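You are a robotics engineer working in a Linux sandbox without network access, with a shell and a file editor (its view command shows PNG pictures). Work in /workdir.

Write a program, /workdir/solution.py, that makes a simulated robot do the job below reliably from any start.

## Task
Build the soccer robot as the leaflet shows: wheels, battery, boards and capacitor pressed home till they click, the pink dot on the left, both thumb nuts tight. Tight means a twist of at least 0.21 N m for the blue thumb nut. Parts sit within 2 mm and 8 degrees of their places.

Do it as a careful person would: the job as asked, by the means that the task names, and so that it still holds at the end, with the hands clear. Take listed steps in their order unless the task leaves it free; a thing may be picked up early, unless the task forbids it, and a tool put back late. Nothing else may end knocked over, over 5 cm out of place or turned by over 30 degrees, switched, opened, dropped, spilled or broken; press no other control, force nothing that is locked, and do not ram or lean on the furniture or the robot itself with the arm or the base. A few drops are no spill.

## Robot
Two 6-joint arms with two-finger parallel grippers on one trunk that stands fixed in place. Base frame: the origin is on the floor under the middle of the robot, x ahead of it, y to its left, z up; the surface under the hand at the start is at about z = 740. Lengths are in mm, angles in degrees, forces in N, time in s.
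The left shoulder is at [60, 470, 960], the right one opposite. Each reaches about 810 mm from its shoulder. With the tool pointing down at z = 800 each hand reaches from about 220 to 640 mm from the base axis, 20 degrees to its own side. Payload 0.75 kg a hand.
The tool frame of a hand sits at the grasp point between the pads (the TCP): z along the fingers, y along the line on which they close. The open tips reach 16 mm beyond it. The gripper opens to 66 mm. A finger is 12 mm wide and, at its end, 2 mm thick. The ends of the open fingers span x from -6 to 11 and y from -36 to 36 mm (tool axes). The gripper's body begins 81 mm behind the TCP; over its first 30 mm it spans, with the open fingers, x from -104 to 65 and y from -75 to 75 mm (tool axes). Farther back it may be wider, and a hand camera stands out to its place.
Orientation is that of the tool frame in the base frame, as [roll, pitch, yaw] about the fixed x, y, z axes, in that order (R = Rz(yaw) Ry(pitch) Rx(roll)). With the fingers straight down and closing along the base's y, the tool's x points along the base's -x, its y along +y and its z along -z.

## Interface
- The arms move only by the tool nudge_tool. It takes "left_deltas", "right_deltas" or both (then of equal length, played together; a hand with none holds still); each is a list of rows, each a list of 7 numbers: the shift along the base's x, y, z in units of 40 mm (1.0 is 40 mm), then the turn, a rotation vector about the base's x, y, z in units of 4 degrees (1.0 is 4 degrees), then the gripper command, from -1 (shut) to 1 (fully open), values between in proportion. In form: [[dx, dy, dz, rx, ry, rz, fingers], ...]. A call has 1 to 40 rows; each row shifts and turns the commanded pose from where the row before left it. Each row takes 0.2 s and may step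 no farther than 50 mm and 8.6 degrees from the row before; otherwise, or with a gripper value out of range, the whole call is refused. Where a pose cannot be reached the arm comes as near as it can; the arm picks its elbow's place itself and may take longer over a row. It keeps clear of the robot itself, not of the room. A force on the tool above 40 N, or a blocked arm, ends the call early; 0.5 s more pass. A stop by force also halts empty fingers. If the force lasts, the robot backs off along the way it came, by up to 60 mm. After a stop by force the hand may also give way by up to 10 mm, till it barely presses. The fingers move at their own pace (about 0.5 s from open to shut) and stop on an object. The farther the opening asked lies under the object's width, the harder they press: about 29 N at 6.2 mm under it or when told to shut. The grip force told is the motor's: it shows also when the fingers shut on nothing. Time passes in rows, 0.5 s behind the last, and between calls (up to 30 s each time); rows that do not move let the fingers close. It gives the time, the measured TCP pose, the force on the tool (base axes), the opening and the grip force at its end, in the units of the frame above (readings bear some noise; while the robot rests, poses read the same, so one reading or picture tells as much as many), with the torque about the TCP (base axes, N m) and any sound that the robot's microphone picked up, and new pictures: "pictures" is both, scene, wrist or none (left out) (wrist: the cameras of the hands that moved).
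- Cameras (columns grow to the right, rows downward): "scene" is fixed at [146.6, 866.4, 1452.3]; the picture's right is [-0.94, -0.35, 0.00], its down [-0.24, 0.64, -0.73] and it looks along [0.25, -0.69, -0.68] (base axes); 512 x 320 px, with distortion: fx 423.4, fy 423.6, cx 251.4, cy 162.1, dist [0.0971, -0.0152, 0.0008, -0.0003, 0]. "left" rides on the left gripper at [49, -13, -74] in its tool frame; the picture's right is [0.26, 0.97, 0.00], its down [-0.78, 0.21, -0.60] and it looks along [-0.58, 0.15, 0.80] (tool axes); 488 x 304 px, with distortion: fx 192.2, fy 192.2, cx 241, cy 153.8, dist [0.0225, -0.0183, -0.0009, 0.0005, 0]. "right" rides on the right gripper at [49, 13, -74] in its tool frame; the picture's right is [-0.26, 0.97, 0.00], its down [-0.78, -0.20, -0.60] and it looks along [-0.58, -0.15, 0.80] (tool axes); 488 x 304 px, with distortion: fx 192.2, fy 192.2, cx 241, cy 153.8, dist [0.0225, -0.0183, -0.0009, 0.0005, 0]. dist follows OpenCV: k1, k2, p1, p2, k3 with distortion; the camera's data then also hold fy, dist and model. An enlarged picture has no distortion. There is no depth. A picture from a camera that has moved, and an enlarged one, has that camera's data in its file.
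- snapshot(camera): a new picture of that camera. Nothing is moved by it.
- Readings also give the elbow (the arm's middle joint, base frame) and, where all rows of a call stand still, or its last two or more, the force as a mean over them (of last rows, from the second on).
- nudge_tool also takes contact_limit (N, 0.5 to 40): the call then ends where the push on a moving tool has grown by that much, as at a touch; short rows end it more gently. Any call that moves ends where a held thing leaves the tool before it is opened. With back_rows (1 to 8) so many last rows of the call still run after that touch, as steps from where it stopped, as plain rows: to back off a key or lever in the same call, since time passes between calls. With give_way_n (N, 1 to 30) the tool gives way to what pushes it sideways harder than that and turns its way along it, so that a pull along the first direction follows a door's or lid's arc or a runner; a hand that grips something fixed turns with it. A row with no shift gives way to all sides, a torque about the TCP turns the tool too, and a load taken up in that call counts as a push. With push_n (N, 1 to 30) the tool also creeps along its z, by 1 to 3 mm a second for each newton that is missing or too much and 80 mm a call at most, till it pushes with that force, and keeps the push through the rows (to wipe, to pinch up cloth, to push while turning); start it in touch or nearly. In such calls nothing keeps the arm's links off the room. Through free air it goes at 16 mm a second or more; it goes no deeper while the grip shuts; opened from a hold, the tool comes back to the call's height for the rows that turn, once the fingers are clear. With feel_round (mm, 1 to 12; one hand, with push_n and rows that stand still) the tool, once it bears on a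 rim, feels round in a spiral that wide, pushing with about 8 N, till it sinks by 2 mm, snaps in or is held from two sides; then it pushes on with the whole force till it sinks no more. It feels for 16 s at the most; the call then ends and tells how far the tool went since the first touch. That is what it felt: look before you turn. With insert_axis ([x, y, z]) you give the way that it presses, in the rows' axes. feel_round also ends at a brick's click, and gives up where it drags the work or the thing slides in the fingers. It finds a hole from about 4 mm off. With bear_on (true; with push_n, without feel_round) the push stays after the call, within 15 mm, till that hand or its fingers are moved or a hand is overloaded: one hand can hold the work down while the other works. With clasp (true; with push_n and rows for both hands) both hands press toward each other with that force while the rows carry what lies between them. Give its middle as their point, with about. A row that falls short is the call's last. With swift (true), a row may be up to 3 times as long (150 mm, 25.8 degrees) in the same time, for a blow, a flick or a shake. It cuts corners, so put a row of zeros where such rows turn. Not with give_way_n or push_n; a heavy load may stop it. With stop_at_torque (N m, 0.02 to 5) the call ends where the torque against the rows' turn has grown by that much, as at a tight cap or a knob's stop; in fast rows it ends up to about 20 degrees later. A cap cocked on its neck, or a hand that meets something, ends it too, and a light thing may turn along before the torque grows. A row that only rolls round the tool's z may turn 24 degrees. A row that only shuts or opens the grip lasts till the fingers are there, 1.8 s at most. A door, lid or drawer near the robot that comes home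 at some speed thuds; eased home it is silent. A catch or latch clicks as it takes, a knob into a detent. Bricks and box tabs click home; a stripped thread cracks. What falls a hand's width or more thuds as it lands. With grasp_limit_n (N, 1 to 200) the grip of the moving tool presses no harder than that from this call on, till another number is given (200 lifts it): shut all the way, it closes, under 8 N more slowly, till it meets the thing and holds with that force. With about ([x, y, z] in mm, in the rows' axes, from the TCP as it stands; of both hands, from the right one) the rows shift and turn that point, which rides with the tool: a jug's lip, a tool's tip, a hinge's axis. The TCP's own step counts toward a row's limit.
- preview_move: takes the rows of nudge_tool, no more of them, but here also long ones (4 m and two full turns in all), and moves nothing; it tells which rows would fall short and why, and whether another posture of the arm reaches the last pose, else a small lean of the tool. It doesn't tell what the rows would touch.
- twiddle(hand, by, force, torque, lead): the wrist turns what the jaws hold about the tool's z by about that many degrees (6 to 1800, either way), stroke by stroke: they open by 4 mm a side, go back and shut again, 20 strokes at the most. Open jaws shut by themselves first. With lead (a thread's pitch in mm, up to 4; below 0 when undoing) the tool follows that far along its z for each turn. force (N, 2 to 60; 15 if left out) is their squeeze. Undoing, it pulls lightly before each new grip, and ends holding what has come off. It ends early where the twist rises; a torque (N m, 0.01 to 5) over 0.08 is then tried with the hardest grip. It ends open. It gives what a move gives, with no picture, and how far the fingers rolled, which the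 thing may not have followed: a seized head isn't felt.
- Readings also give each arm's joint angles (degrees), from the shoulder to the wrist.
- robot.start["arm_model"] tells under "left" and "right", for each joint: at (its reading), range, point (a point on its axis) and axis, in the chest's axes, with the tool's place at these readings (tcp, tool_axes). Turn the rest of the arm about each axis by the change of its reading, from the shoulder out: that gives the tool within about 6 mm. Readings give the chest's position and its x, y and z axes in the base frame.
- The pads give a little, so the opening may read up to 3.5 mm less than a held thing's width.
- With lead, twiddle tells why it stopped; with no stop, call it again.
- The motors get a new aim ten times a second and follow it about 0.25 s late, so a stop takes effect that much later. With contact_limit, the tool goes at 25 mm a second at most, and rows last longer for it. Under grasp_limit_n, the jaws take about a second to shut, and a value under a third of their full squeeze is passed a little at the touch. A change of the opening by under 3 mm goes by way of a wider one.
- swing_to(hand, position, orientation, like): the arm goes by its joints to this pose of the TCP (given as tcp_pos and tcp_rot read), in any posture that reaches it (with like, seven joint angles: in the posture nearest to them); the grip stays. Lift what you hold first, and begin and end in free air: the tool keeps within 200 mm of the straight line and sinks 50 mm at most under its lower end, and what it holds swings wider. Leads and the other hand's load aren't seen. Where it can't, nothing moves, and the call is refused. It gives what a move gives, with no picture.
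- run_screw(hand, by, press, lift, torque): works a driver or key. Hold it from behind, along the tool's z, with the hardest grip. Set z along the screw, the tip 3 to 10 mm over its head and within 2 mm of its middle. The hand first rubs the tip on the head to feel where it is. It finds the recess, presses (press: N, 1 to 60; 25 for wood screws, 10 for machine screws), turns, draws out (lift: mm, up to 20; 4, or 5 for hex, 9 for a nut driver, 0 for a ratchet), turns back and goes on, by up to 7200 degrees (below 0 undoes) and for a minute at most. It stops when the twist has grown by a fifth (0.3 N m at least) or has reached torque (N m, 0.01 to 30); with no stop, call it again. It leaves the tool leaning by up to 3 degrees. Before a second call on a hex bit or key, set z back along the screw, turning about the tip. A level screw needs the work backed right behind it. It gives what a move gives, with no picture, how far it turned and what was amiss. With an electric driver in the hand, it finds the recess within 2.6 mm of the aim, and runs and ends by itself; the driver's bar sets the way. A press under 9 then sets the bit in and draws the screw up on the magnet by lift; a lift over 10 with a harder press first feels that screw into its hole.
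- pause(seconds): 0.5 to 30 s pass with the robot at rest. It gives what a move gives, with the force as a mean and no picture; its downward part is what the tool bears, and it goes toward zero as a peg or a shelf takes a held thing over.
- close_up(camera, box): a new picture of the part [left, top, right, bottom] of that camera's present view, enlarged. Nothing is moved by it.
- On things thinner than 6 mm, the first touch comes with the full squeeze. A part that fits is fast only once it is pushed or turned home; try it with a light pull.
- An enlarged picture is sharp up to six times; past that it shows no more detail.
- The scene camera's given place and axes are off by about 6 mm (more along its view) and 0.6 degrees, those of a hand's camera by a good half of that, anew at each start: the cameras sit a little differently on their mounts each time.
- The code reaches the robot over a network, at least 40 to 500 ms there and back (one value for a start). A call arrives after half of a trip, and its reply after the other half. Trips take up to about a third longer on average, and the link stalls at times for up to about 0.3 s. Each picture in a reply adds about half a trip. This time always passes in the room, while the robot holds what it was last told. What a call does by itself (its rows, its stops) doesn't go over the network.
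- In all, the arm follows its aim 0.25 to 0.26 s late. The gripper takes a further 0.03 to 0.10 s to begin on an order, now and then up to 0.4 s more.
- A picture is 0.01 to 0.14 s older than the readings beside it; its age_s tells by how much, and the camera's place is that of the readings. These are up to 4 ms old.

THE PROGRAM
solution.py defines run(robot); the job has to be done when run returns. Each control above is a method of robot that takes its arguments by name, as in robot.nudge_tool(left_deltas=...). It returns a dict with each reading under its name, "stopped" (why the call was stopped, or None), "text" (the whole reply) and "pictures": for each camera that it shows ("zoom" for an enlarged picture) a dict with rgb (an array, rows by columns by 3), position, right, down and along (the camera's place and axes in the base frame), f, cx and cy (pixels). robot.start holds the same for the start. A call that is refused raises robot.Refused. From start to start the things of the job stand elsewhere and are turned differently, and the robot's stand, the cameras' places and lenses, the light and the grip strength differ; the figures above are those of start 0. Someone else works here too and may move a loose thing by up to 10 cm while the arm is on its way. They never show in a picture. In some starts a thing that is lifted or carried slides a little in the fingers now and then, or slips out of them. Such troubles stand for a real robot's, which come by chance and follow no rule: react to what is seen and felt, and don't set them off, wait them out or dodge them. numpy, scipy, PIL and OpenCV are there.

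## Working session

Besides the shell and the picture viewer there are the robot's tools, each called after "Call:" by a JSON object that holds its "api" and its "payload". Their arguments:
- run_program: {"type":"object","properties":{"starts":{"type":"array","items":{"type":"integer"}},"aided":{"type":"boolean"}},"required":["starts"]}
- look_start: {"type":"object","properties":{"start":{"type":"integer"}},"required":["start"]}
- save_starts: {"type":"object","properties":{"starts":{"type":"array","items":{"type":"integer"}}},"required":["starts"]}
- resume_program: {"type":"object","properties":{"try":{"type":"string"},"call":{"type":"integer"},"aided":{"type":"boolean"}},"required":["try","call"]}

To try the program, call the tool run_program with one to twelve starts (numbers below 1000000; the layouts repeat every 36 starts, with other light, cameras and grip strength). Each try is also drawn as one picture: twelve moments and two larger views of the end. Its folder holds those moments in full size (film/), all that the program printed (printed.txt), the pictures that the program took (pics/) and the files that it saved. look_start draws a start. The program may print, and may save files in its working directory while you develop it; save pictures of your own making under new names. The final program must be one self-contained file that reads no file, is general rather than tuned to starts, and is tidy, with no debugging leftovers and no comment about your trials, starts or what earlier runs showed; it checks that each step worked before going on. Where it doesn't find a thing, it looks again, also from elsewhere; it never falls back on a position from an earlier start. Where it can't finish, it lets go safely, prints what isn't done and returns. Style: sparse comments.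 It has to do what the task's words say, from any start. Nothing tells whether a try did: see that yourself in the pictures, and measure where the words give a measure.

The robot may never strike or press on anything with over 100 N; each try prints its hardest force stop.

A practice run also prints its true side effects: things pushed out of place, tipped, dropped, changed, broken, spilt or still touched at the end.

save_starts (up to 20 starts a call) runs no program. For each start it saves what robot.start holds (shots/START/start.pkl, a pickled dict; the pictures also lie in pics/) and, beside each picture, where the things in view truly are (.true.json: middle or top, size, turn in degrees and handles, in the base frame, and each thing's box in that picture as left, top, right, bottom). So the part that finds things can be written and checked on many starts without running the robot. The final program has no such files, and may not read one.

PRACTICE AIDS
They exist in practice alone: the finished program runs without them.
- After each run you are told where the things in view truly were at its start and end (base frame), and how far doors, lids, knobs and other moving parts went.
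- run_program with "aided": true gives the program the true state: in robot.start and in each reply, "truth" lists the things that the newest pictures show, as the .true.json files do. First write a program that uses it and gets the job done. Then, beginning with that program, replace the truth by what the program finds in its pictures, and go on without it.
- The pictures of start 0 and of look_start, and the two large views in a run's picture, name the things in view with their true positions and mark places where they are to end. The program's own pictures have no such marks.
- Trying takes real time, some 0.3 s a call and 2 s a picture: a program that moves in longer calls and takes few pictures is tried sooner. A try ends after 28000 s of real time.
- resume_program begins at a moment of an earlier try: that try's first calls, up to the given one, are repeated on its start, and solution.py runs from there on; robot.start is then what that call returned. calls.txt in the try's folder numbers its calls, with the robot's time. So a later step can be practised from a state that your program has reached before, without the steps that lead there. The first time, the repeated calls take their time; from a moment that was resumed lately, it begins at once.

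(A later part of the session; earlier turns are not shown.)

```bash
cd /workdir && cat dev/vis.py
```

```text
# ---------------------------------------------------------------- shapes and pictures

# Colour of each material, and how far that colour can be trusted (metal mirrors its surroundings).
MATERIALS = {
    'table': (105, 125, 155, 1), 'black': (32, 30, 33, 1), 'mat': (58, 55, 60, 1), 'plate': (150, 143, 153, 1),
    'brass': (120, 98, 50, 1), 'steel': (115, 115, 125, 0), 'green': (42, 92, 66, 1), 'yellow': (190, 150, 35, 1),
    'red': (140, 42, 48, 1), 'blue': (35, 75, 160, 1), 'orange': (195, 85, 35, 1), 'white': (185, 178, 180, 1),
    'pink': (215, 90, 165, 1), 'lime': (55, 165, 75, 1), 'beige': (145, 135, 132, 1), 'hole': (28, 28, 32, 1),
    'nylon': (140, 140, 150, 0), 'sheen': (80, 130, 200, 0), 'any': (105, 115, 130, 0), 'finger': (25, 25, 27, 1)}
NAMES = list(MATERIALS)
COLOURS = np.array([MATERIALS[n] for n in NAMES], float)
EYE = np.eye(4)


def thin(P, gap):
    return P[np.unique(np.round(P / gap).astype(np.int64) @ (1, 10 ** 4, 10 ** 8), return_index=True)[1]]


class Shape:
    """A rigid body made of convex hulls and cylinders."""

    def __init__(self):
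        self.hulls, self.segs, self.cyls, self.corners = [], [], [], []

    def hull(self, points, mat, T=EYE, edges=True):
        points = apply(T, points)
        h = ConvexHull(points)
        eq = h.equations
        planes = eq[np.unique(np.round(eq, 4) + 0., axis=0, return_index=True)[1]]
        self.hulls.append((np.resize(planes, (max(8, len(planes)), 4)), NAMES.index(mat)))
        self.corners.append(points)
        found = {tuple(sorted(np.delete(h.simplices[i], k))) for i in range(len(eq)) for k in range(3)
                 if eq[i, :3] @ eq[h.neighbors[i, k], :3] < 0.93}
        if edges:
            self.segs += [points[list(e)] for e in sorted(found)]

    def prism(self, outline, z0, z1, mat, T=EYE, edges=True):
        self.hull([(x, y, z) for z in (z0, z1) for x, y in outline], mat, T, edges)

    def box(self, x0, x1, y0, y1, z0, z1, mat, T=EYE, edges=True):
        self.prism([(x0, y0), (x1, y0), (x1, y1), (x0, y1)], z0, z1, mat, T, edges)

    def cyl(self, r, z0, z1, mat, T=EYE, edges='bts'):
        """A cylinder along z; edges names which of bottom rim, top rim and sides may be looked for."""
        self.cyls.append((T @ pose((0, 0, z0)), r, z1 - z0, NAMES.index(mat), edges))
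        ring = np.radians(np.arange(0, 360, 30))
        self.corners.append(apply(T, [(r * np.cos(a), r * np.sin(a), z) for z in (z0, z1) for a in ring]))

    def dot(self, r, x, y, z, mat, T=EYE):
        self.cyl(r, z - 0.05, z + 0.05, mat, T @ pose((x, y, 0)), 't')

    def done(self):
        self.groups = [(np.array([p for p, _ in self.hulls if len(p) == n], np.float32), np.array([m for p, m in self.hulls if len(p) == n]))
                       for n in {len(p) for p, _ in self.hulls}]
        if self.cyls:
            T, r, h, materials = (np.array([c[k] for c in self.cyls]) for k in range(4))
            self.drums = T, r[:, None].astype(np.float32), h[:, None].astype(np.float32), materials
        self.segs = np.array(self.segs).reshape(-1, 2, 3)
        self.tips = points = np.vstack(self.corners)
        self.lo, self.hi = points.min(0), points.max(0)
        self.mid = (self.lo + self.hi) / 2
        self.radius = np.linalg.norm(points - self.mid, axis=1).max()
        return self

    def cast(self, eye, rays):
        """Distance, material and normal of the first surface along each unit ray."""
        n = len(rays)
        depth, mat, normal = np.full(n, np.inf), np.zeros(n, int), np.zeros((n, 3))
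        to = self.mid - eye
        near = np.flatnonzero(to @ to - np.maximum(rays @ to, 0) ** 2 <= self.radius ** 2)
        if not len(near):
            return depth, mat, normal
        D = rays[near]
        best, m, nor = depth[near], mat[near], normal[near]
        for planes, materials in self.groups:
            den = (planes.reshape(-1, 4)[:, :3] @ D.T.astype(np.float32)).reshape(*planes.shape[:2], -1)
            den[np.abs(den) < 1e-7] = 1e-7
            t = -(planes[..., :3] @ eye + planes[..., 3]).astype(np.float32)[..., None] / den
            entry = np.where(den < 0, t, -np.inf)
            t_in = entry.max(1)
            t_in[(t_in > np.where(den > 0, t, np.inf).min(1)) | (t_in < 0)] = np.inf
            hit = np.flatnonzero(t_in.min(0) < best)
            k = t_in[:, hit].argmin(0)
            best[hit], m[hit], nor[hit] = t_in[k, hit], materials[k], planes[k, entry[k, :, hit].argmax(1), :3]
        if self.cyls:
            T, r, h, materials = self.drums
            o = np.einsum('nij,ni->jn', T[:, :3, :3], eye - T[:, :3, 3]).astype(np.float32)[..., None]
            d = (T[:, :3, :3].transpose(2, 0, 1) @ D.T).astype(np.float32)
            a, b = d[0] ** 2 + d[1] ** 2 + 1e-12, d[0] * o[0] + d[1] * o[1]
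            disc = a * r * r - (d[0] * o[1] - d[1] * o[0]) ** 2
            root = np.sqrt(np.maximum(disc, 0))
            dz = np.where(np.abs(d[2]) < 1e-9, 1e-9, d[2])
            za, zb = -o[2] / dz, (h - o[2]) / dz
            side, cap = (-b - root) / a, np.minimum(za, zb)
            t = np.maximum(side, cap)
            t[(disc <= 0) | (t <= 0) | (t >= np.minimum((root - b) / a, np.maximum(za, zb)))] = np.inf
            hit = np.flatnonzero(t.min(0) < best)
            k = t[:, hit].argmin(0)
            best[hit], m[hit] = t[k, hit], materials[k]
            radial = (o[:, k, 0] + d[:, k, hit] * t[k, hit]).T * (1, 1, 0) / r[k]
            local = np.where((side > cap)[k, hit, None], radial, -np.sign(dz[k, hit, None]) * Z)
            nor[hit] = np.einsum('nij,nj->ni', T[k, :3, :3], local)
        depth[near], mat[near], normal[near] = best, m, nor
        return depth, mat * np.isfinite(depth), normal

    def surface(self, gap):
        """Points all over the outside, about gap apart."""
        grid = np.mgrid[-self.radius:self.radius:gap * 0.7, -self.radius:self.radius:gap * 0.7].reshape(2, -1).T
        points = [self.outline(self.mid + 500, gap)[0]]
        for R in (turn(v) for v in (0 * X, 180 * X, 80 * X, -80 * X, 80 * Y, -80 * Y)):
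            eye = self.mid + 2000 * R[:, 2]
            rays = unit(self.mid + grid @ R[:, :2].T - eye)
            depth = self.cast(eye, rays)[0]
            points.append(eye + (rays * np.minimum(depth, 1e4)[:, None])[np.isfinite(depth)])
        return thin(np.vstack(points), gap)

    def gaps(self, P):
        """Roughly the distance of each point from the hulls; below zero inside."""
        P = np.vstack([P.T, np.ones(len(P))]).astype(np.float32)
        return np.min([(planes.reshape(-1, 4) @ P).reshape(*planes.shape[:2], -1).max(1).min(0) for planes, _ in self.groups], 0)

    def outline(self, eye, gap, counts=None):
        """Points and tangents on all edges and cylinder flanks, about gap apart."""
        segs, rims = [self.segs], []
        for T, r, h, _, edges in self.cyls:
            rims += [(T, r, z) for z, e in ((0, 'b'), (h, 't')) if e in edges]
            if 's' in edges:
                o = (eye - T[:3, 3]) @ T[:3, :3]
                half = np.arccos(min(1, r / max(np.hypot(o[0], o[1]), 1e-6)))
                for a in np.arctan2(o[1], o[0]) + np.array([half, -half]):
                    segs.append(apply(T, [(r * np.cos(a), r * np.sin(a), z) for z in (0, h)])[None])
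        segs = np.concatenate(segs)
        span = segs[:, 1] - segs[:, 0]
        if counts is None:
            counts = (np.round(np.linalg.norm(span, axis=1) / gap).astype(int),
                      [max(8, int(2 * np.pi * r / gap)) for _, r, _ in rims])
        k = np.repeat(np.arange(len(segs)), counts[0])
        along = (np.arange(len(k)) - (np.cumsum(counts[0]) - counts[0])[k] + .5) / counts[0][k]
        points, tangents = [segs[k, 0] + span[k] * along[:, None]], [unit(span[k])]
        for (T, r, z), n in zip(rims, counts[1]):
            a = np.arange(n) * 2 * np.pi / n
            points.append(apply(T, np.c_[r * np.cos(a), r * np.sin(a), z + 0 * a]))
            tangents.append(np.c_[-np.sin(a), np.cos(a), 0 * a] @ T[:3, :3].T)
        return np.vstack(points), np.vstack(tangents), counts


class View:
    """An undistorted picture and the pose of its camera."""

    def __init__(self, pic, T=None):
        self.f, self.c = float(pic['f']), np.array([pic['cx'], pic['cy']], float)
        rgb = np.ascontiguousarray(pic['rgb'])
        if pic.get('dist') is not None:
            K = np.array([[self.f, 0, self.c[0]], [0, self.f, self.c[1]], [0, 0, 1]])
            maps = cv2.initUndistortRectifyMap(K, np.asarray(pic['dist'], float), None, K, rgb.shape[1::-1], cv2.CV_32FC1)
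            rgb = cv2.remap(rgb, *maps, cv2.INTER_CUBIC, borderMode=cv2.BORDER_REPLICATE)
        self.rgb = rgb
        self.size = np.array(rgb.shape[1::-1])
        u, _, v = np.linalg.svd(np.array([pic['right'], pic['down'], pic['along']], float).T)
        self.read = pose(pic['position'], u @ v)
        self.T = self.read if T is None else T
        self.blurs, self.on_table = {}, True

    def smooth(self, sigma):
        if sigma not in self.blurs:
            self.blurs[sigma] = cv2.GaussianBlur(self.rgb.astype(np.float32), (0, 0), sigma)
        return self.blurs[sigma]

    def at(self, uv, sigma):
        flat = np.asarray(uv, np.float32).reshape(len(uv), -1, 2)
        got = cv2.remap(self.smooth(sigma), flat[..., 0], flat[..., 1], cv2.INTER_LINEAR, borderMode=cv2.BORDER_REPLICATE)
        return got.reshape(*np.shape(uv)[:-1], 3)

    def project(self, P):
        p = (np.asarray(P, float) - self.T[:3, 3]) @ self.T[:3, :3]
        return p[..., :2] / np.maximum(p[..., 2:], 1) * self.f + self.c

    def rays(self, uv):
        xy = (np.asarray(uv, float) - self.c) / self.f
        return unit(np.concatenate([xy, np.ones_like(xy[..., :1])], -1)) @ self.T[:3, :3].T

    def inside(self, uv, margin=3):
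        return ((uv >= margin) & (uv <= self.size - 1 - margin)).all(-1)


def joined(a, b, axis):
    """Two neighbouring pictures as one, with their exposures evened out along the seam."""
    last, first = a.take((-2, -1), axis).sum((axis, 2)) + 9., b.take((0, 1), axis).sum((axis, 2)) + 9.
    gain = np.sqrt(np.median((last / first)[last >= np.median(last)]))
    return np.concatenate([a / gain, b * gain], axis)


def render(view, things, uv):
    """Depth, material, normal and index of the thing seen at each pixel."""
    rays, eye = view.rays(uv), view.T[:3, 3]
    depth, mat, who = np.full(len(uv), np.inf), np.zeros(len(uv), int), np.full(len(uv), -1)
    normal = np.tile(Z, (len(uv), 1))
    for i, (shape, T) in enumerate(things):
        d, m, n = shape.cast((eye - T[:3, 3]) @ T[:3, :3], rays @ T[:3, :3])
        k = d < depth
        depth[k], mat[k], normal[k], who[k] = d[k], m[k], n[k] @ T[:3, :3].T, i
    mat[(who < 0) & ((rays[:, 2] > -0.25) | (not view.on_table))] = NAMES.index('any')
    return depth, mat, normal, who


def shade(mat, normal):
    return COLOURS[mat, :3] * (0.72 + 0.28 * normal[:, 2:])


class Edges:
    """The edge points of a shape that a view should show, with the colour step expected across each."""

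    def __init__(self, view, shape, T, others=(), gap=4., most=900):
        self.view = view
        eye = apply(inv(T), view.T[:3, 3])
        pixel = max(np.linalg.norm(eye - shape.mid) - shape.radius / 3, 40) / view.f
        P, tangent, self.counts = shape.outline(eye, gap * pixel)
        W = apply(T, P)
        uv = view.project(W)
        run = view.project(W + 0.2 * tangent @ T[:3, :3].T) - uv
        keep = np.flatnonzero(view.inside(uv) & (np.linalg.norm(run, axis=1) > 0.05 / pixel))
        if len(keep) > 3 * most:
            keep = keep[np.linspace(0, len(keep) - 1, 3 * most).astype(int)]
        across = unit(run[keep]) @ np.array([[0, 1], [-1, 0]])
        depth, mat, normal, who = (a.reshape(2, len(keep), *a.shape[1:]) for a in render(
            view, [(shape, T), *others], np.vstack([uv[keep] - 1.2 * across, uv[keep] + 1.2 * across])))
        far = np.linalg.norm(W[keep] - view.T[:3, 3], axis=1)
        facing = np.abs((normal * unit(W[keep] - view.T[:3, 3])).sum(-1))
        hidden = ((far - depth) * np.maximum(facing, 0.15) > 0.5 + 3.5 * pixel).any(0)
        step = shade(mat[1], normal[1]) - shade(mat[0], normal[0])
        sure = ((COLOURS[mat, 3] > 0) & ((facing > 0.25) | (who != 0) | (COLOURS[mat, :3].max(-1) < 60))).all(0)
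        same = mat[0] == mat[1]
        crease = same & ((normal[0] * normal[1]).sum(1) < 0.8)
        size = np.linalg.norm(step, axis=1)
        seen = ~hidden & (who == 0).any(0) & (~same | crease) & (~sure | (size > 13))
        seen &= ~(same & ~sure)
        pick = np.flatnonzero(seen)
        self.index, self.P, self.tangent = keep[pick], P[keep[pick]], tangent[keep[pick]]
        self.step = unit(step[pick]) * (sure & ~same)[pick, None]
        self.weight = np.where(same[pick], 0.4, np.where(sure[pick], 1., 0.6))

    def within(self, T):
        self.P, self.tangent = apply(T, self.P), self.tangent @ T[:3, :3].T
        return self

    def place(self, T):
        W = apply(T, self.P)
        uv = self.view.project(W)
        return W, uv, unit(self.view.project(W + 0.2 * self.tangent @ T[:3, :3].T) - uv) @ np.array([[0, 1], [-1, 0]])

    def strength(self, before, after):
        """How much a colour step looks like the expected one, from 0 to 1."""
        g = (after - before) / np.sqrt((after + before).mean(-1, keepdims=True) / 200 + 0.1)
        step = self.step.reshape(len(g), *[1] * (g.ndim - 2), 3)
        size = np.linalg.norm(g, axis=-1)
        s = np.where(step.any(-1), np.maximum(1.4 * (g * step).sum(-1) - 0.4 * size, 0), 0.8 * size)
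        return s / (s + 14), s

    def search(self, T, reach, sigma):
        """Offset (pixels) and quality of the best matching step across each edge point."""
        W, uv, across = self.place(T)
        stride = max(0.5, sigma / 2)
        n = int(np.ceil(reach / stride)) + 1
        lag = max(1, round(sigma / stride))
        s = np.arange(-n - lag, n + lag + 1) * stride
        line = self.view.at(uv[:, None] + s[:, None] * across[:, None], sigma)
        quality, raw = self.strength(line[:, :-2 * lag], line[:, 2 * lag:])
        s = s[lag + 1:-lag - 1]
        a, b, c = raw[:, :-2], raw[:, 1:-1], raw[:, 2:]
        score = quality[:, 1:-1] * ((b >= a) & (b > c)) * np.exp(-0.7 * (s / reach) ** 2)
        i, k = np.arange(len(uv)), score.argmax(1)
        a, b, c = a[i, k], b[i, k], c[i, k]
        offset = s[k] + stride * np.clip(0.5 * (a - c) / np.minimum(a - 2 * b + c, -1e-6), -.5, .5)
        quality = np.where((score[i, k] > 0) & (b > 4), quality[i, k + 1], 0)
        return W, uv, across, offset, quality * self.view.inside(uv + offset[:, None] * across, 2)

    def shift(self, T, reach):
        """The picture shift within reach that lays the edges best, and its score."""
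        if len(self.P) < 8:
            return np.zeros(2), 0.
        _, uv, across = self.place(T)
        stride = max(1, round(reach / 9))
        sigma = max(1., 0.8 * stride)
        grid = np.mgrid[-reach:reach + .1:stride, -reach:reach + .1:stride].reshape(2, -1).T
        spots = uv[:, None] + grid
        quality, _ = self.strength(*(self.view.at(spots + k * sigma * across[:, None], sigma) for k in (-1, 1)))
        score = self.weight @ (quality * self.view.inside(spots, 0)) / self.weight.sum()
        best = np.argmax(score * (1 - 0.1 * (grid ** 2).sum(1) / reach ** 2))
        return grid[best], score[best]


def nudged(T, delta, centre):
    """T shifted by delta[:3] and turned by delta[3:] degrees about centre."""
    R = turn(delta[3:])
    return pose(centre + delta[:3] - R @ centre, R) @ T


def edge_rows(view, W, across, centre):
    """Pixels that each edge point moves across its edge per mm and per degree of the shape."""
    p = (W - view.T[:3, 3]) @ view.T[:3, :3]
    g = np.c_[across, -(across * p[:, :2]).sum(1) / p[:, 2]] * (view.f / p[:, 2:]) @ view.T[:3, :3].T
    return np.c_[g, np.radians(np.cross(W - centre, g))]


def spread(slack, T=EYE):
    """Covariance of a pose that may be off by slack (mm, degrees) along the axes of T."""
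    R = np.kron(np.eye(2), T[:3, :3])
    return R @ np.diag(np.square(slack)) @ R.T


def fit(views, shape, T, others=(), slack=(10, 10, 10, 5, 5, 5), reach=6., hunt=0., riders=()):
    """Lay the edges of a shape and of its riders on the pictures. slack is the spread of the guess T, reach how far
    edges are looked for and hunt how far the whole is first slid (mm). Gives pose, share of edges found, covariance."""
    prior = np.linalg.inv(slack if np.ndim(slack) == 2 else spread(slack))
    guess = T
    scale = [v.f / np.linalg.norm(apply(T, shape.mid) - v.T[:3, 3]) for v in views]
    if hunt:
        view, centre = views[0], apply(T, shape.mid)
        e = Edges(view, shape, T, others, gap=max(4., shape.radius * scale[0] / 14), most=150)
        uv = view.project(centre)
        a, b = view.rays(np.array([uv, uv + e.shift(T, hunt * scale[0])[0]]))
        T = pose((b - a) * np.linalg.norm(centre - view.T[:3, 3])) @ T
    px = [max(2., reach * k) for k in scale]
    stages = int(np.ceil(np.log(max(px) / 2) / np.log(1.7))) + 2
    share, H = 0., prior
    for stage in range(stages):
        if stage in (0, 2, stages - 1):
            bodies = [(shape, T), *((s, T @ offset) for s, offset in riders)]
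            edges = [Edges(v, *body, [*bodies[:k], *bodies[k + 1:], *others]).within(inv(T) @ body[1])
                     for v in views for k, body in enumerate(bodies)]
        found = []
        for e in edges:
            r = max(2., px[views.index(e.view)] / 1.7 ** stage)
            if len(e.P):
                _, uv, across, offset, quality = e.search(T, r, 1. if r < 7 else 2.)
                found.append((e, uv + offset[:, None] * across, across, quality, r))
        if sum(len(f[1]) for f in found) < 12:
            return T, 0., np.linalg.inv(prior)
        for inner in range(4):
            centre = apply(T, shape.mid)
            off = np.r_[centre - apply(guess, shape.mid), rotvec(T[:3, :3] @ guess[:3, :3].T)]
            H, g, hits, total = prior.copy(), -prior @ off, 0, 0
            for e, goal, across, quality, r in found:
                W = apply(T, e.P)
                miss = ((goal - e.view.project(W)) * across).sum(1)
                width = max(0.6, r * 0.5 / 1.4 ** inner)
                w = e.weight * quality / (1 + (miss / width) ** 2) ** 2 / (3 * width ** 2)
                J = edge_rows(e.view, W, across, centre)
                H, g = H + J.T @ (J * w[:, None]), g + J.T @ (w * miss)
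                hits += (e.weight * (quality > 0.25) * (np.abs(miss) < 1.3)).sum()
                total += e.weight.sum()
            T = nudged(T, np.linalg.solve(H, g), centre)
        share = hits / total
    return T, share, np.linalg.inv(H)


def locate(view, shape, T, others, slack, hunt, riders=(), spins=(0,), good=0.72):
    """Like fit, but where the edges do not lie well it looks farther round, and at other turns about the shape's z."""
    cov = slack if np.ndim(slack) == 2 else spread(slack)
    reach = float(np.clip(1.3 * np.sqrt(np.diag(cov)[:3].max()), 2, 6))
    best = T, 0., cov
    for far, a in [(0, 0), *((hunt, a) for a in spins)]:
        found = fit([view], shape, T @ spin(Z, a), others, cov * (1 + 3 * (far > 0)), reach, far, riders)
        if found[1] > best[1] + 0.03:
            best = found
        if best[1] > good:
            break
    return best
```

```bash
cd /workdir && cat dev/parts.py
```

```text
# ---------------------------------------------------------------- the parts, each in a frame of its own (mm)

TABLE = 740.
PLATE = 34.5
CRADLES = (45, -45, 125, -125)
RODS = ((5, 66), (5, -66))
ROD_TOP = 95.
DECK_TOP = 30.5
NUT_SEAT = DECK_TOP + 48
TIP, PAD = 15.6, 3.
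SOCKETS = {'red': (50, 26, 20.3), 'blue': (50, -28, 14.3), 'capacitor': (-44, 26, 8.3)}


def polygon(r, n, phase=0.):
    a = np.radians(np.arange(n) * 360 / n + phase)
    return np.c_[r * np.cos(a), r * np.sin(a)]


def wall(s, a, b, at, thick, height, T=EYE):
    """A black wall from x=a to b with its inner face at y=at and a lead-in along its top."""
    section = ((at, 0), (at + thick, 0), (at + thick, height), (at + 0.75 * thick, height), (at, height - 1.9))
    s.hull([(x, y, z) for x in (a, b) for y, z in section], 'black', T)


def chassis_shape():
    s = Shape()
    half = [(-73, 50), (-20.3, 86.9), (0, 90), (18, 88), (34, 83), (83, 34), (88, 18)]
    s.prism(half + [(90, 0)] + [(x, -y) for x, y in half], -4, 0, 'plate', edges=False)
    for a in CRADLES:
        T = spin(Z, a - 90)
        s.box(-8, 8, 29.2, 80.6, 0, 0.5, 'mat', T)
        wall(s, -7, 7, 29.2, -2.6, 17.5, T)
        for k in (1, -1):
            for u in (36.5, 73.5):
                wall(s, u - 3.4, u + 3.4, k * 13.1, k * 2.6, 17.4, spin(Z, a))
            wall(s, k * 5.2, k * 12.8, 80.6, 2.6, 15.2, T)
    wall(s, -15.9, 15.9, 27.7, -2.6, 8.7, spin(Z, 90))
    for k in (1, -1):
        wall(s, -35.8, -27.7, k * 13.35, k * 2.6, 8.5)
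        wall(s, -68.3, -60.2, k * 13.35, k * 2.6, 8.5)
        wall(s, k * 4.6, k * 15.9, 68.3, 2.6, 8.7, spin(Z, 90))
    for x, y in RODS:
        s.prism(polygon(6.95, 6), 0, 26.5, 'brass', pose((x, y, 0)))
        s.cyl(3, 26.5, ROD_TOP - 1.5, 'steel', pose((x, y, 0)), 's')
    s.prism(polygon(5.15, 6), 0, 26.5, 'brass', pose((70, 0, 0)))
    return s.done()


def deck_shape():
    s = Shape()
    a = np.linspace(-1, 1, 41) * np.arccos(-66 / 82)
    rim = np.c_[82 * np.cos(a), 82 * np.sin(a)]
    s.prism(rim, -4, 0, 'green', edges=False)
    s.segs += [np.c_[rim[[i - 1, i]], [0, 0]] for i in range(len(rim))]
    pocket = pose((5, 0, 0))
    wall(s, -19, 19, 35.3, 2.7, 11, pocket)
    for k in (1, -1):
        s.dot(3.4, 5, 66 * k, 0, 'hole')
        wall(s, k * 6.5, k * 19, -35.3, -2.7, 11, pocket)
        for j in (1, -1):
            wall(s, j * 15.1, j * 35.3, 16.3, 2.7, 11, pocket @ spin(Z, 90 * k))
    s.box(-2, 12, -45, -40.2, 0, 9.9, 'yellow')
    for x, y, half in SOCKETS.values():
        T = spin(Z, -90, (x, y, 0))
        wall(s, -half - 2.6, half + 2.6, 3.3, 2.6, 8.7, T)
        for k in (1, -1):
            wall(s, k * 3.2, k * (half + 2.6), -3.3, -2.6, 8.7, T)
            wall(s, -3.3, 3.3, k * half, k * 2.6, 8.7, pose((x, y, 0)))
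    s.box(-54, -30, -36.2, -11.8, 0, 2, 'steel', edges=False)
    for k in range(-3, 4):
        s.box(-54, -30, -24.85 + 3.8 * k, -23.15 + 3.8 * k, 2, 16, 'steel', edges=abs(k) == 3)
    for x, y, a, b in ((69, 14, 3, 6), (70, -12, 4, 4), (31, 59, 5, 3), (-25.5, 51.5, 4.5, 4.5), (-27.8, 4.5, 6, 3.5),
                       (-29, -51, 3, 5), (30, -58, 4, 4)):
        s.box(x - a, x + a, y - b, y + b, 0, 1.2, 'mat')
    return s.done()


def finger_points(width, k):
    return [(x, k * (width / 2 + y), z) for xs, ys, z in (((-1.05, 8.75), (-0.08, 1.94), TIP), ((-20, 21.1), (4.92, 24.7), -42))
            for x in xs for y in ys]


@lru_cache(64)
def fingers_shape(width):
    s = Shape()
    for k in (1, -1):
        s.hull(finger_points(width, k), 'finger')
        s.cyl(9.5, 5.5, 27, 'finger', spin(X, -90 * k, (21.2, k * width / 2, -56.7)), '')
        s.hull([(x, k * (width / 2 + y), z) for x, z in ((-20, -42), (21.1, -42), (-27, -62), (26, -50), (-22, -85), (26, -85))
                for y in (5.5, 27)], 'finger', edges=False)
    return s.done()


def motor_shape():
    s = Shape()
    s.cyl(12.25, 0, 4, 'black')
    s.cyl(12.3, 4, 10.4, 'steel', edges='s')
    s.cyl(12.45, 10.4, 23.8, 'yellow')
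    s.cyl(12.3, 23.8, 31, 'steel', edges='s')
    s.cyl(12.5, 31, 50, 'steel', edges='ts')
    s.cyl(4, 50, 57, 'brass')
    s.cyl(2, 57, 68, 'steel', edges='s')
    return s.done()


def wheel_shape():
    s = Shape()
    s.hull([(x, y, 8 + k * h) for r, h in ((24.8, 3), (11, 5.5)) for x, y in polygon(r, 16) for k in (1, -1)], 'yellow', edges=False)
    for a in np.arange(16) * 22.5:
        T = spin(Z, a) @ spin(X, 90, (20.1, 0, 8))
        s.cyl(7.8, -0.75, 0.75, 'black', T)
        s.cyl(5.4, -1.85, 1.85, 'black', T, 'bt')
        s.box(11.15, 16, -1.6, 1.6, 2.4, 13.6, 'black', spin(Z, a))
    for z in (2, 14):
        s.dot(2, 0, 0, z, 'hole')
    return s.done()


def solenoid_shape():
    s = Shape()
    s.box(-20, 20, -13, 13, 0, 24, 'steel')
    s.box(-32.3, -29.4, -25.8, 25.8, 3, 21, 'red')
    s.cyl(3, -29.4, -20, 'steel', spin(Y, 90, (0, 0, 12)), 's')
    return s.done()


def battery_shape():
    s = Shape()
    s.box(-16, 16, -35, 35, 0, 26, 'orange')
    s.box(-6, 6, -40.3, -35, 0.2, 19.8, 'yellow')
    return s.done()


def plug_shape(half, edges):
    s = Shape()
    s.box(-3, 3, -half, half, 0, 12, 'black', edges=edges)
    s.box(-5, -3, -2.8, 2.8, 0, 10, 'black', edges=edges)
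    return s


def board_shape(colour):
    half = 24 if colour == 'red' else 18
    s = plug_shape(half - 4, False)
    s.box(-3, 3, 4 - half, half - 4, 9, 12, 'black')
    s.box(-0.8, 0.8, -half, half, 12, 48, colour)
    if colour == 'red':
        for y in (-16.5, -5.5, 5.5, 16.5):
            s.box(-3, -0.8, y - 4.5, y + 4.5, 28.3, 39.2, 'black')
        s.box(-3.8, -0.8, -16, 16, 18.7, 22.8, 'steel')
    else:
        s.box(-2.2, -0.8, 1.2, 14, 24.7, 37.3, 'black')
        s.box(-3.4, -0.8, -15.1, -3.1, 20.6, 38.3, 'steel')
    return s.done()


def capacitor_shape(with_plug=True):
    s = plug_shape(8, with_plug)
    s.cyl(11, 12, 15, 'black', edges='bs')
    s.cyl(10.8, 15, 43.5, 'black', edges='s')
    s.cyl(9.5, 43.5, 45, 'black', edges='')
    s.dot(8.6, 0, 0, 45, 'steel')
    return s.done()


def spacer_shape():
    s = Shape()
    s.cyl(9, 0.1, 39.9, 'nylon', edges='s')
    for z, out in ((0, -1), (40, 1)):
        s.dot(9, 0, 0, z - 0.1 * out, 'white')
        s.dot(3.5, 0, 0, z, 'hole')
    return s.done()


def bar_shape():
    s = Shape()
    s.box(-22, 22, -82, 82, 0, 8, 'black')
    for y, r, colour in ((34, 13, 'pink'), (0, 15, 'yellow'), (-34, 13, 'lime')):
        s.dot(r, 0, y, 8, colour)
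    return s.done()


def nut_shape():
    s = Shape()
    s.cyl(7, 0.1, 5, 'blue', edges='')
    s.cyl(13.8, 5.1, 13.9, 'blue', edges='s')
    for r, z in ((13.8, 13.9), (13.8, 5.1), (7, 0.1)):
        s.dot(r, 0, 0, z, 'sheen' if z > 1 else 'nylon')
    for z in (0, 14):
        s.dot(3.2, 0, 0, z, 'hole')
    return s.done()


def fan(centre, axis, width, past, cost=0., step=10):
    """Grips that close along axis on centre, coming from all round, with the tips going past the centre."""
    out = []
    for a in range(0, 360, step):
        z = turn(axis * a) @ (-Z if abs(axis[2]) < 0.5 else X)
        for y in (axis, -axis):
            x = np.cross(y, z)
            out.append((pose(centre + (past - TIP) * z - PAD * x, np.c_[x, y, z]), width, cost))
    return out


def resting(shape, R):
    """The pose, turned by R, in which the shape lies on z = 0 with its middle over the origin."""
    low = (np.vstack(shape.corners) @ R[2]).min()
    return pose((*-(R @ shape.mid)[:2], -low), R)


UP, OVER, SIDE = (0, 0, 0), (180, 0, 0), (0, 90, 0)
RESTS = {'motor': [UP, SIDE], 'wheel': [UP, OVER], 'battery': [UP, OVER, SIDE, (0, -90, 0)], 'spacer': [UP, SIDE],
         'capacitor': [UP, SIDE], 'red': [UP, (0, 93, 0), (0, -93, 0)], 'blue': [UP, (0, 93, 0), (0, -93, 0)], 'nut': [UP, OVER], 'bar': [UP, OVER]}
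PARKINGS = {'motor': [(0, 4), (1, 6)], 'spacer': [(0, 4), (1, 8)], 'capacitor': [(0, 9)], 'red': [], 'blue': [], 'deck': [(0, 7)]}


class Kind:
    """A sort of part: its shape, its grips (tool poses in its frame) and the turns that leave it the same."""

    def __init__(self, name, shape, grips=(), turns=1, ends_alike=False):
        self.name, self.shape, self.round = name, shape, turns > 1
        self.points = shape.surface(2.5)
        self.bounds = Shape()
        self.bounds.box(*np.c_[shape.lo, shape.hi].ravel(), 'any')
        self.bounds.done()
        self.lead = 12.5 if name == 'motor' else shape.mid[2] - shape.lo[2]
        self.grips, self.widths, self.costs = (np.array([g[k] for g in grips]) for k in range(3))
        self.same = np.array([spin(Z, a) for a in np.arange(turns) * 360 / turns])
        self.rests = [resting(shape, turn(v)) for v in RESTS.get(name, [(0, 0, 0)])]
        self.parkings = [(self.rests[k], cost) for k, cost in PARKINGS.get(name, [(0, 4)])]
        if ends_alike:
            self.same = np.vstack([self.same, self.same @ spin(X, 180, 2 * shape.mid)])


def fans(axis, width, *spots, step=10):
    return [g for *centre, past, cost in spots for g in fan(centre, axis, width, past, cost, step)]


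def board_grips(half):
    return (fans(X, 1.6, (0, 0, 38, 8, 0), (0, 0, 43, 4.5, 1)) + fans(X, 1.6, *((0, k * (half - 7), 42, 5, 1.5) for k in (1, -1)), step=5) +
            fans(Y, 2 * half, (0, 0, 37, 7, 0.5), (0, 0, 43, 5, 1), (0, 0, 19, 5, 1.2)) + fans(Y, 2 * half - 8, (0, 0, 6, 4, 1.5)))


KINDS = {k.name: k for k in (
    Kind('chassis', chassis_shape()),
    Kind('solenoid', solenoid_shape(), fans(Y, 26, (0, 0, 14, 8, 0), (0, 0, 18, 5, .8), (13, 0, 14, 6, 1.2), (-12, 0, 14, 6, 1.2), (0, 0, 7, 5, 1)) +
         fans(Z, 24, (0, 0, 12, 6, 1), (12, 0, 12, 5, 1.4)) + fans(X, 52.3, (-6.15, 0, 13, 6, 1.5))),
    Kind('motor', motor_shape(), fans(Y, 25, (0, 0, 25.5, 7, 0), (0, 0, 25.5, 3.5, 1.5), (0, 0, 20, 7, .6), (0, 0, 31, 7, .6),
                                      (0, 0, 31, 3.5, 2), (0, 0, 7, 6, 1.2), (0, 0, 44, 6, 1.2)), 60),
    Kind('wheel', wheel_shape(), fans(Y, 55.5, (0, 0, 8, 5.5, 0), (0, 0, 9, 4, .6)) + fans(Z, 16, (19, 0, 8, 8, 2.5), (21, 0, 8, 5, 3)), 60),
    Kind('deck', deck_shape(), fans(X, 38, (5, 25, 6.5, 4, 0), (5, -25, 6.5, 4, 0)) + fans(X, 24, (-42, -24, 10, 6, 1)) +
         fans(Y, 24.4, (-42, -24, 10, 6, 1)) + [g for x, y, half in SOCKETS.values() for g in fans(Y, 2 * half + 5.2, (x, y, 5.5, 3, 2))] +
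         fans(Z, 4, *((x, y, -2, 6, 2) for x, y in polygon(68, 12, 15)), step=30)),
    Kind('battery', battery_shape(), fans(X, 32, *((0, y, 16, 8 - abs(y) / 14, min(abs(y) / 12, 1.2)) for y in (0, 8, -8, 28, -28))) +
         fans(Z, 26, *((0, y, 13, 8, 1) for y in (0, 24, -24)))),
    Kind('capacitor', capacitor_shape(), [g for a in range(0, 180, 15) for g in fans(turn(Z * a) @ Y, 22, (0, 0, 36, 7, 0), (0, 0, 20, 6, .7), step=15)]),
    Kind('blue', board_shape('blue'), board_grips(18)),
    Kind('red', board_shape('red'), board_grips(24)),
    Kind('spacer', spacer_shape(), fans(Y, 18, (0, 0, 32, 7, 0), (0, 0, 20, 7, 0), (0, 0, 8, 7, 0)), 36, True),
    Kind('bar', bar_shape(), fans(X, 44, *((0, y, 4, 6, abs(y) / 25) for y in (0, 25, -25, 48, -48))) + fans(Z, 8, *((0, y, 4, 8, 2) for y in (50, -50)), step=30)),
    Kind('nut', nut_shape(), fans(Y, 28, (0, 0, 9.5, 4.5, 0), (0, 0, 9.5, 2.5, 2)), 36))}
CAN = capacitor_shape(False)
```

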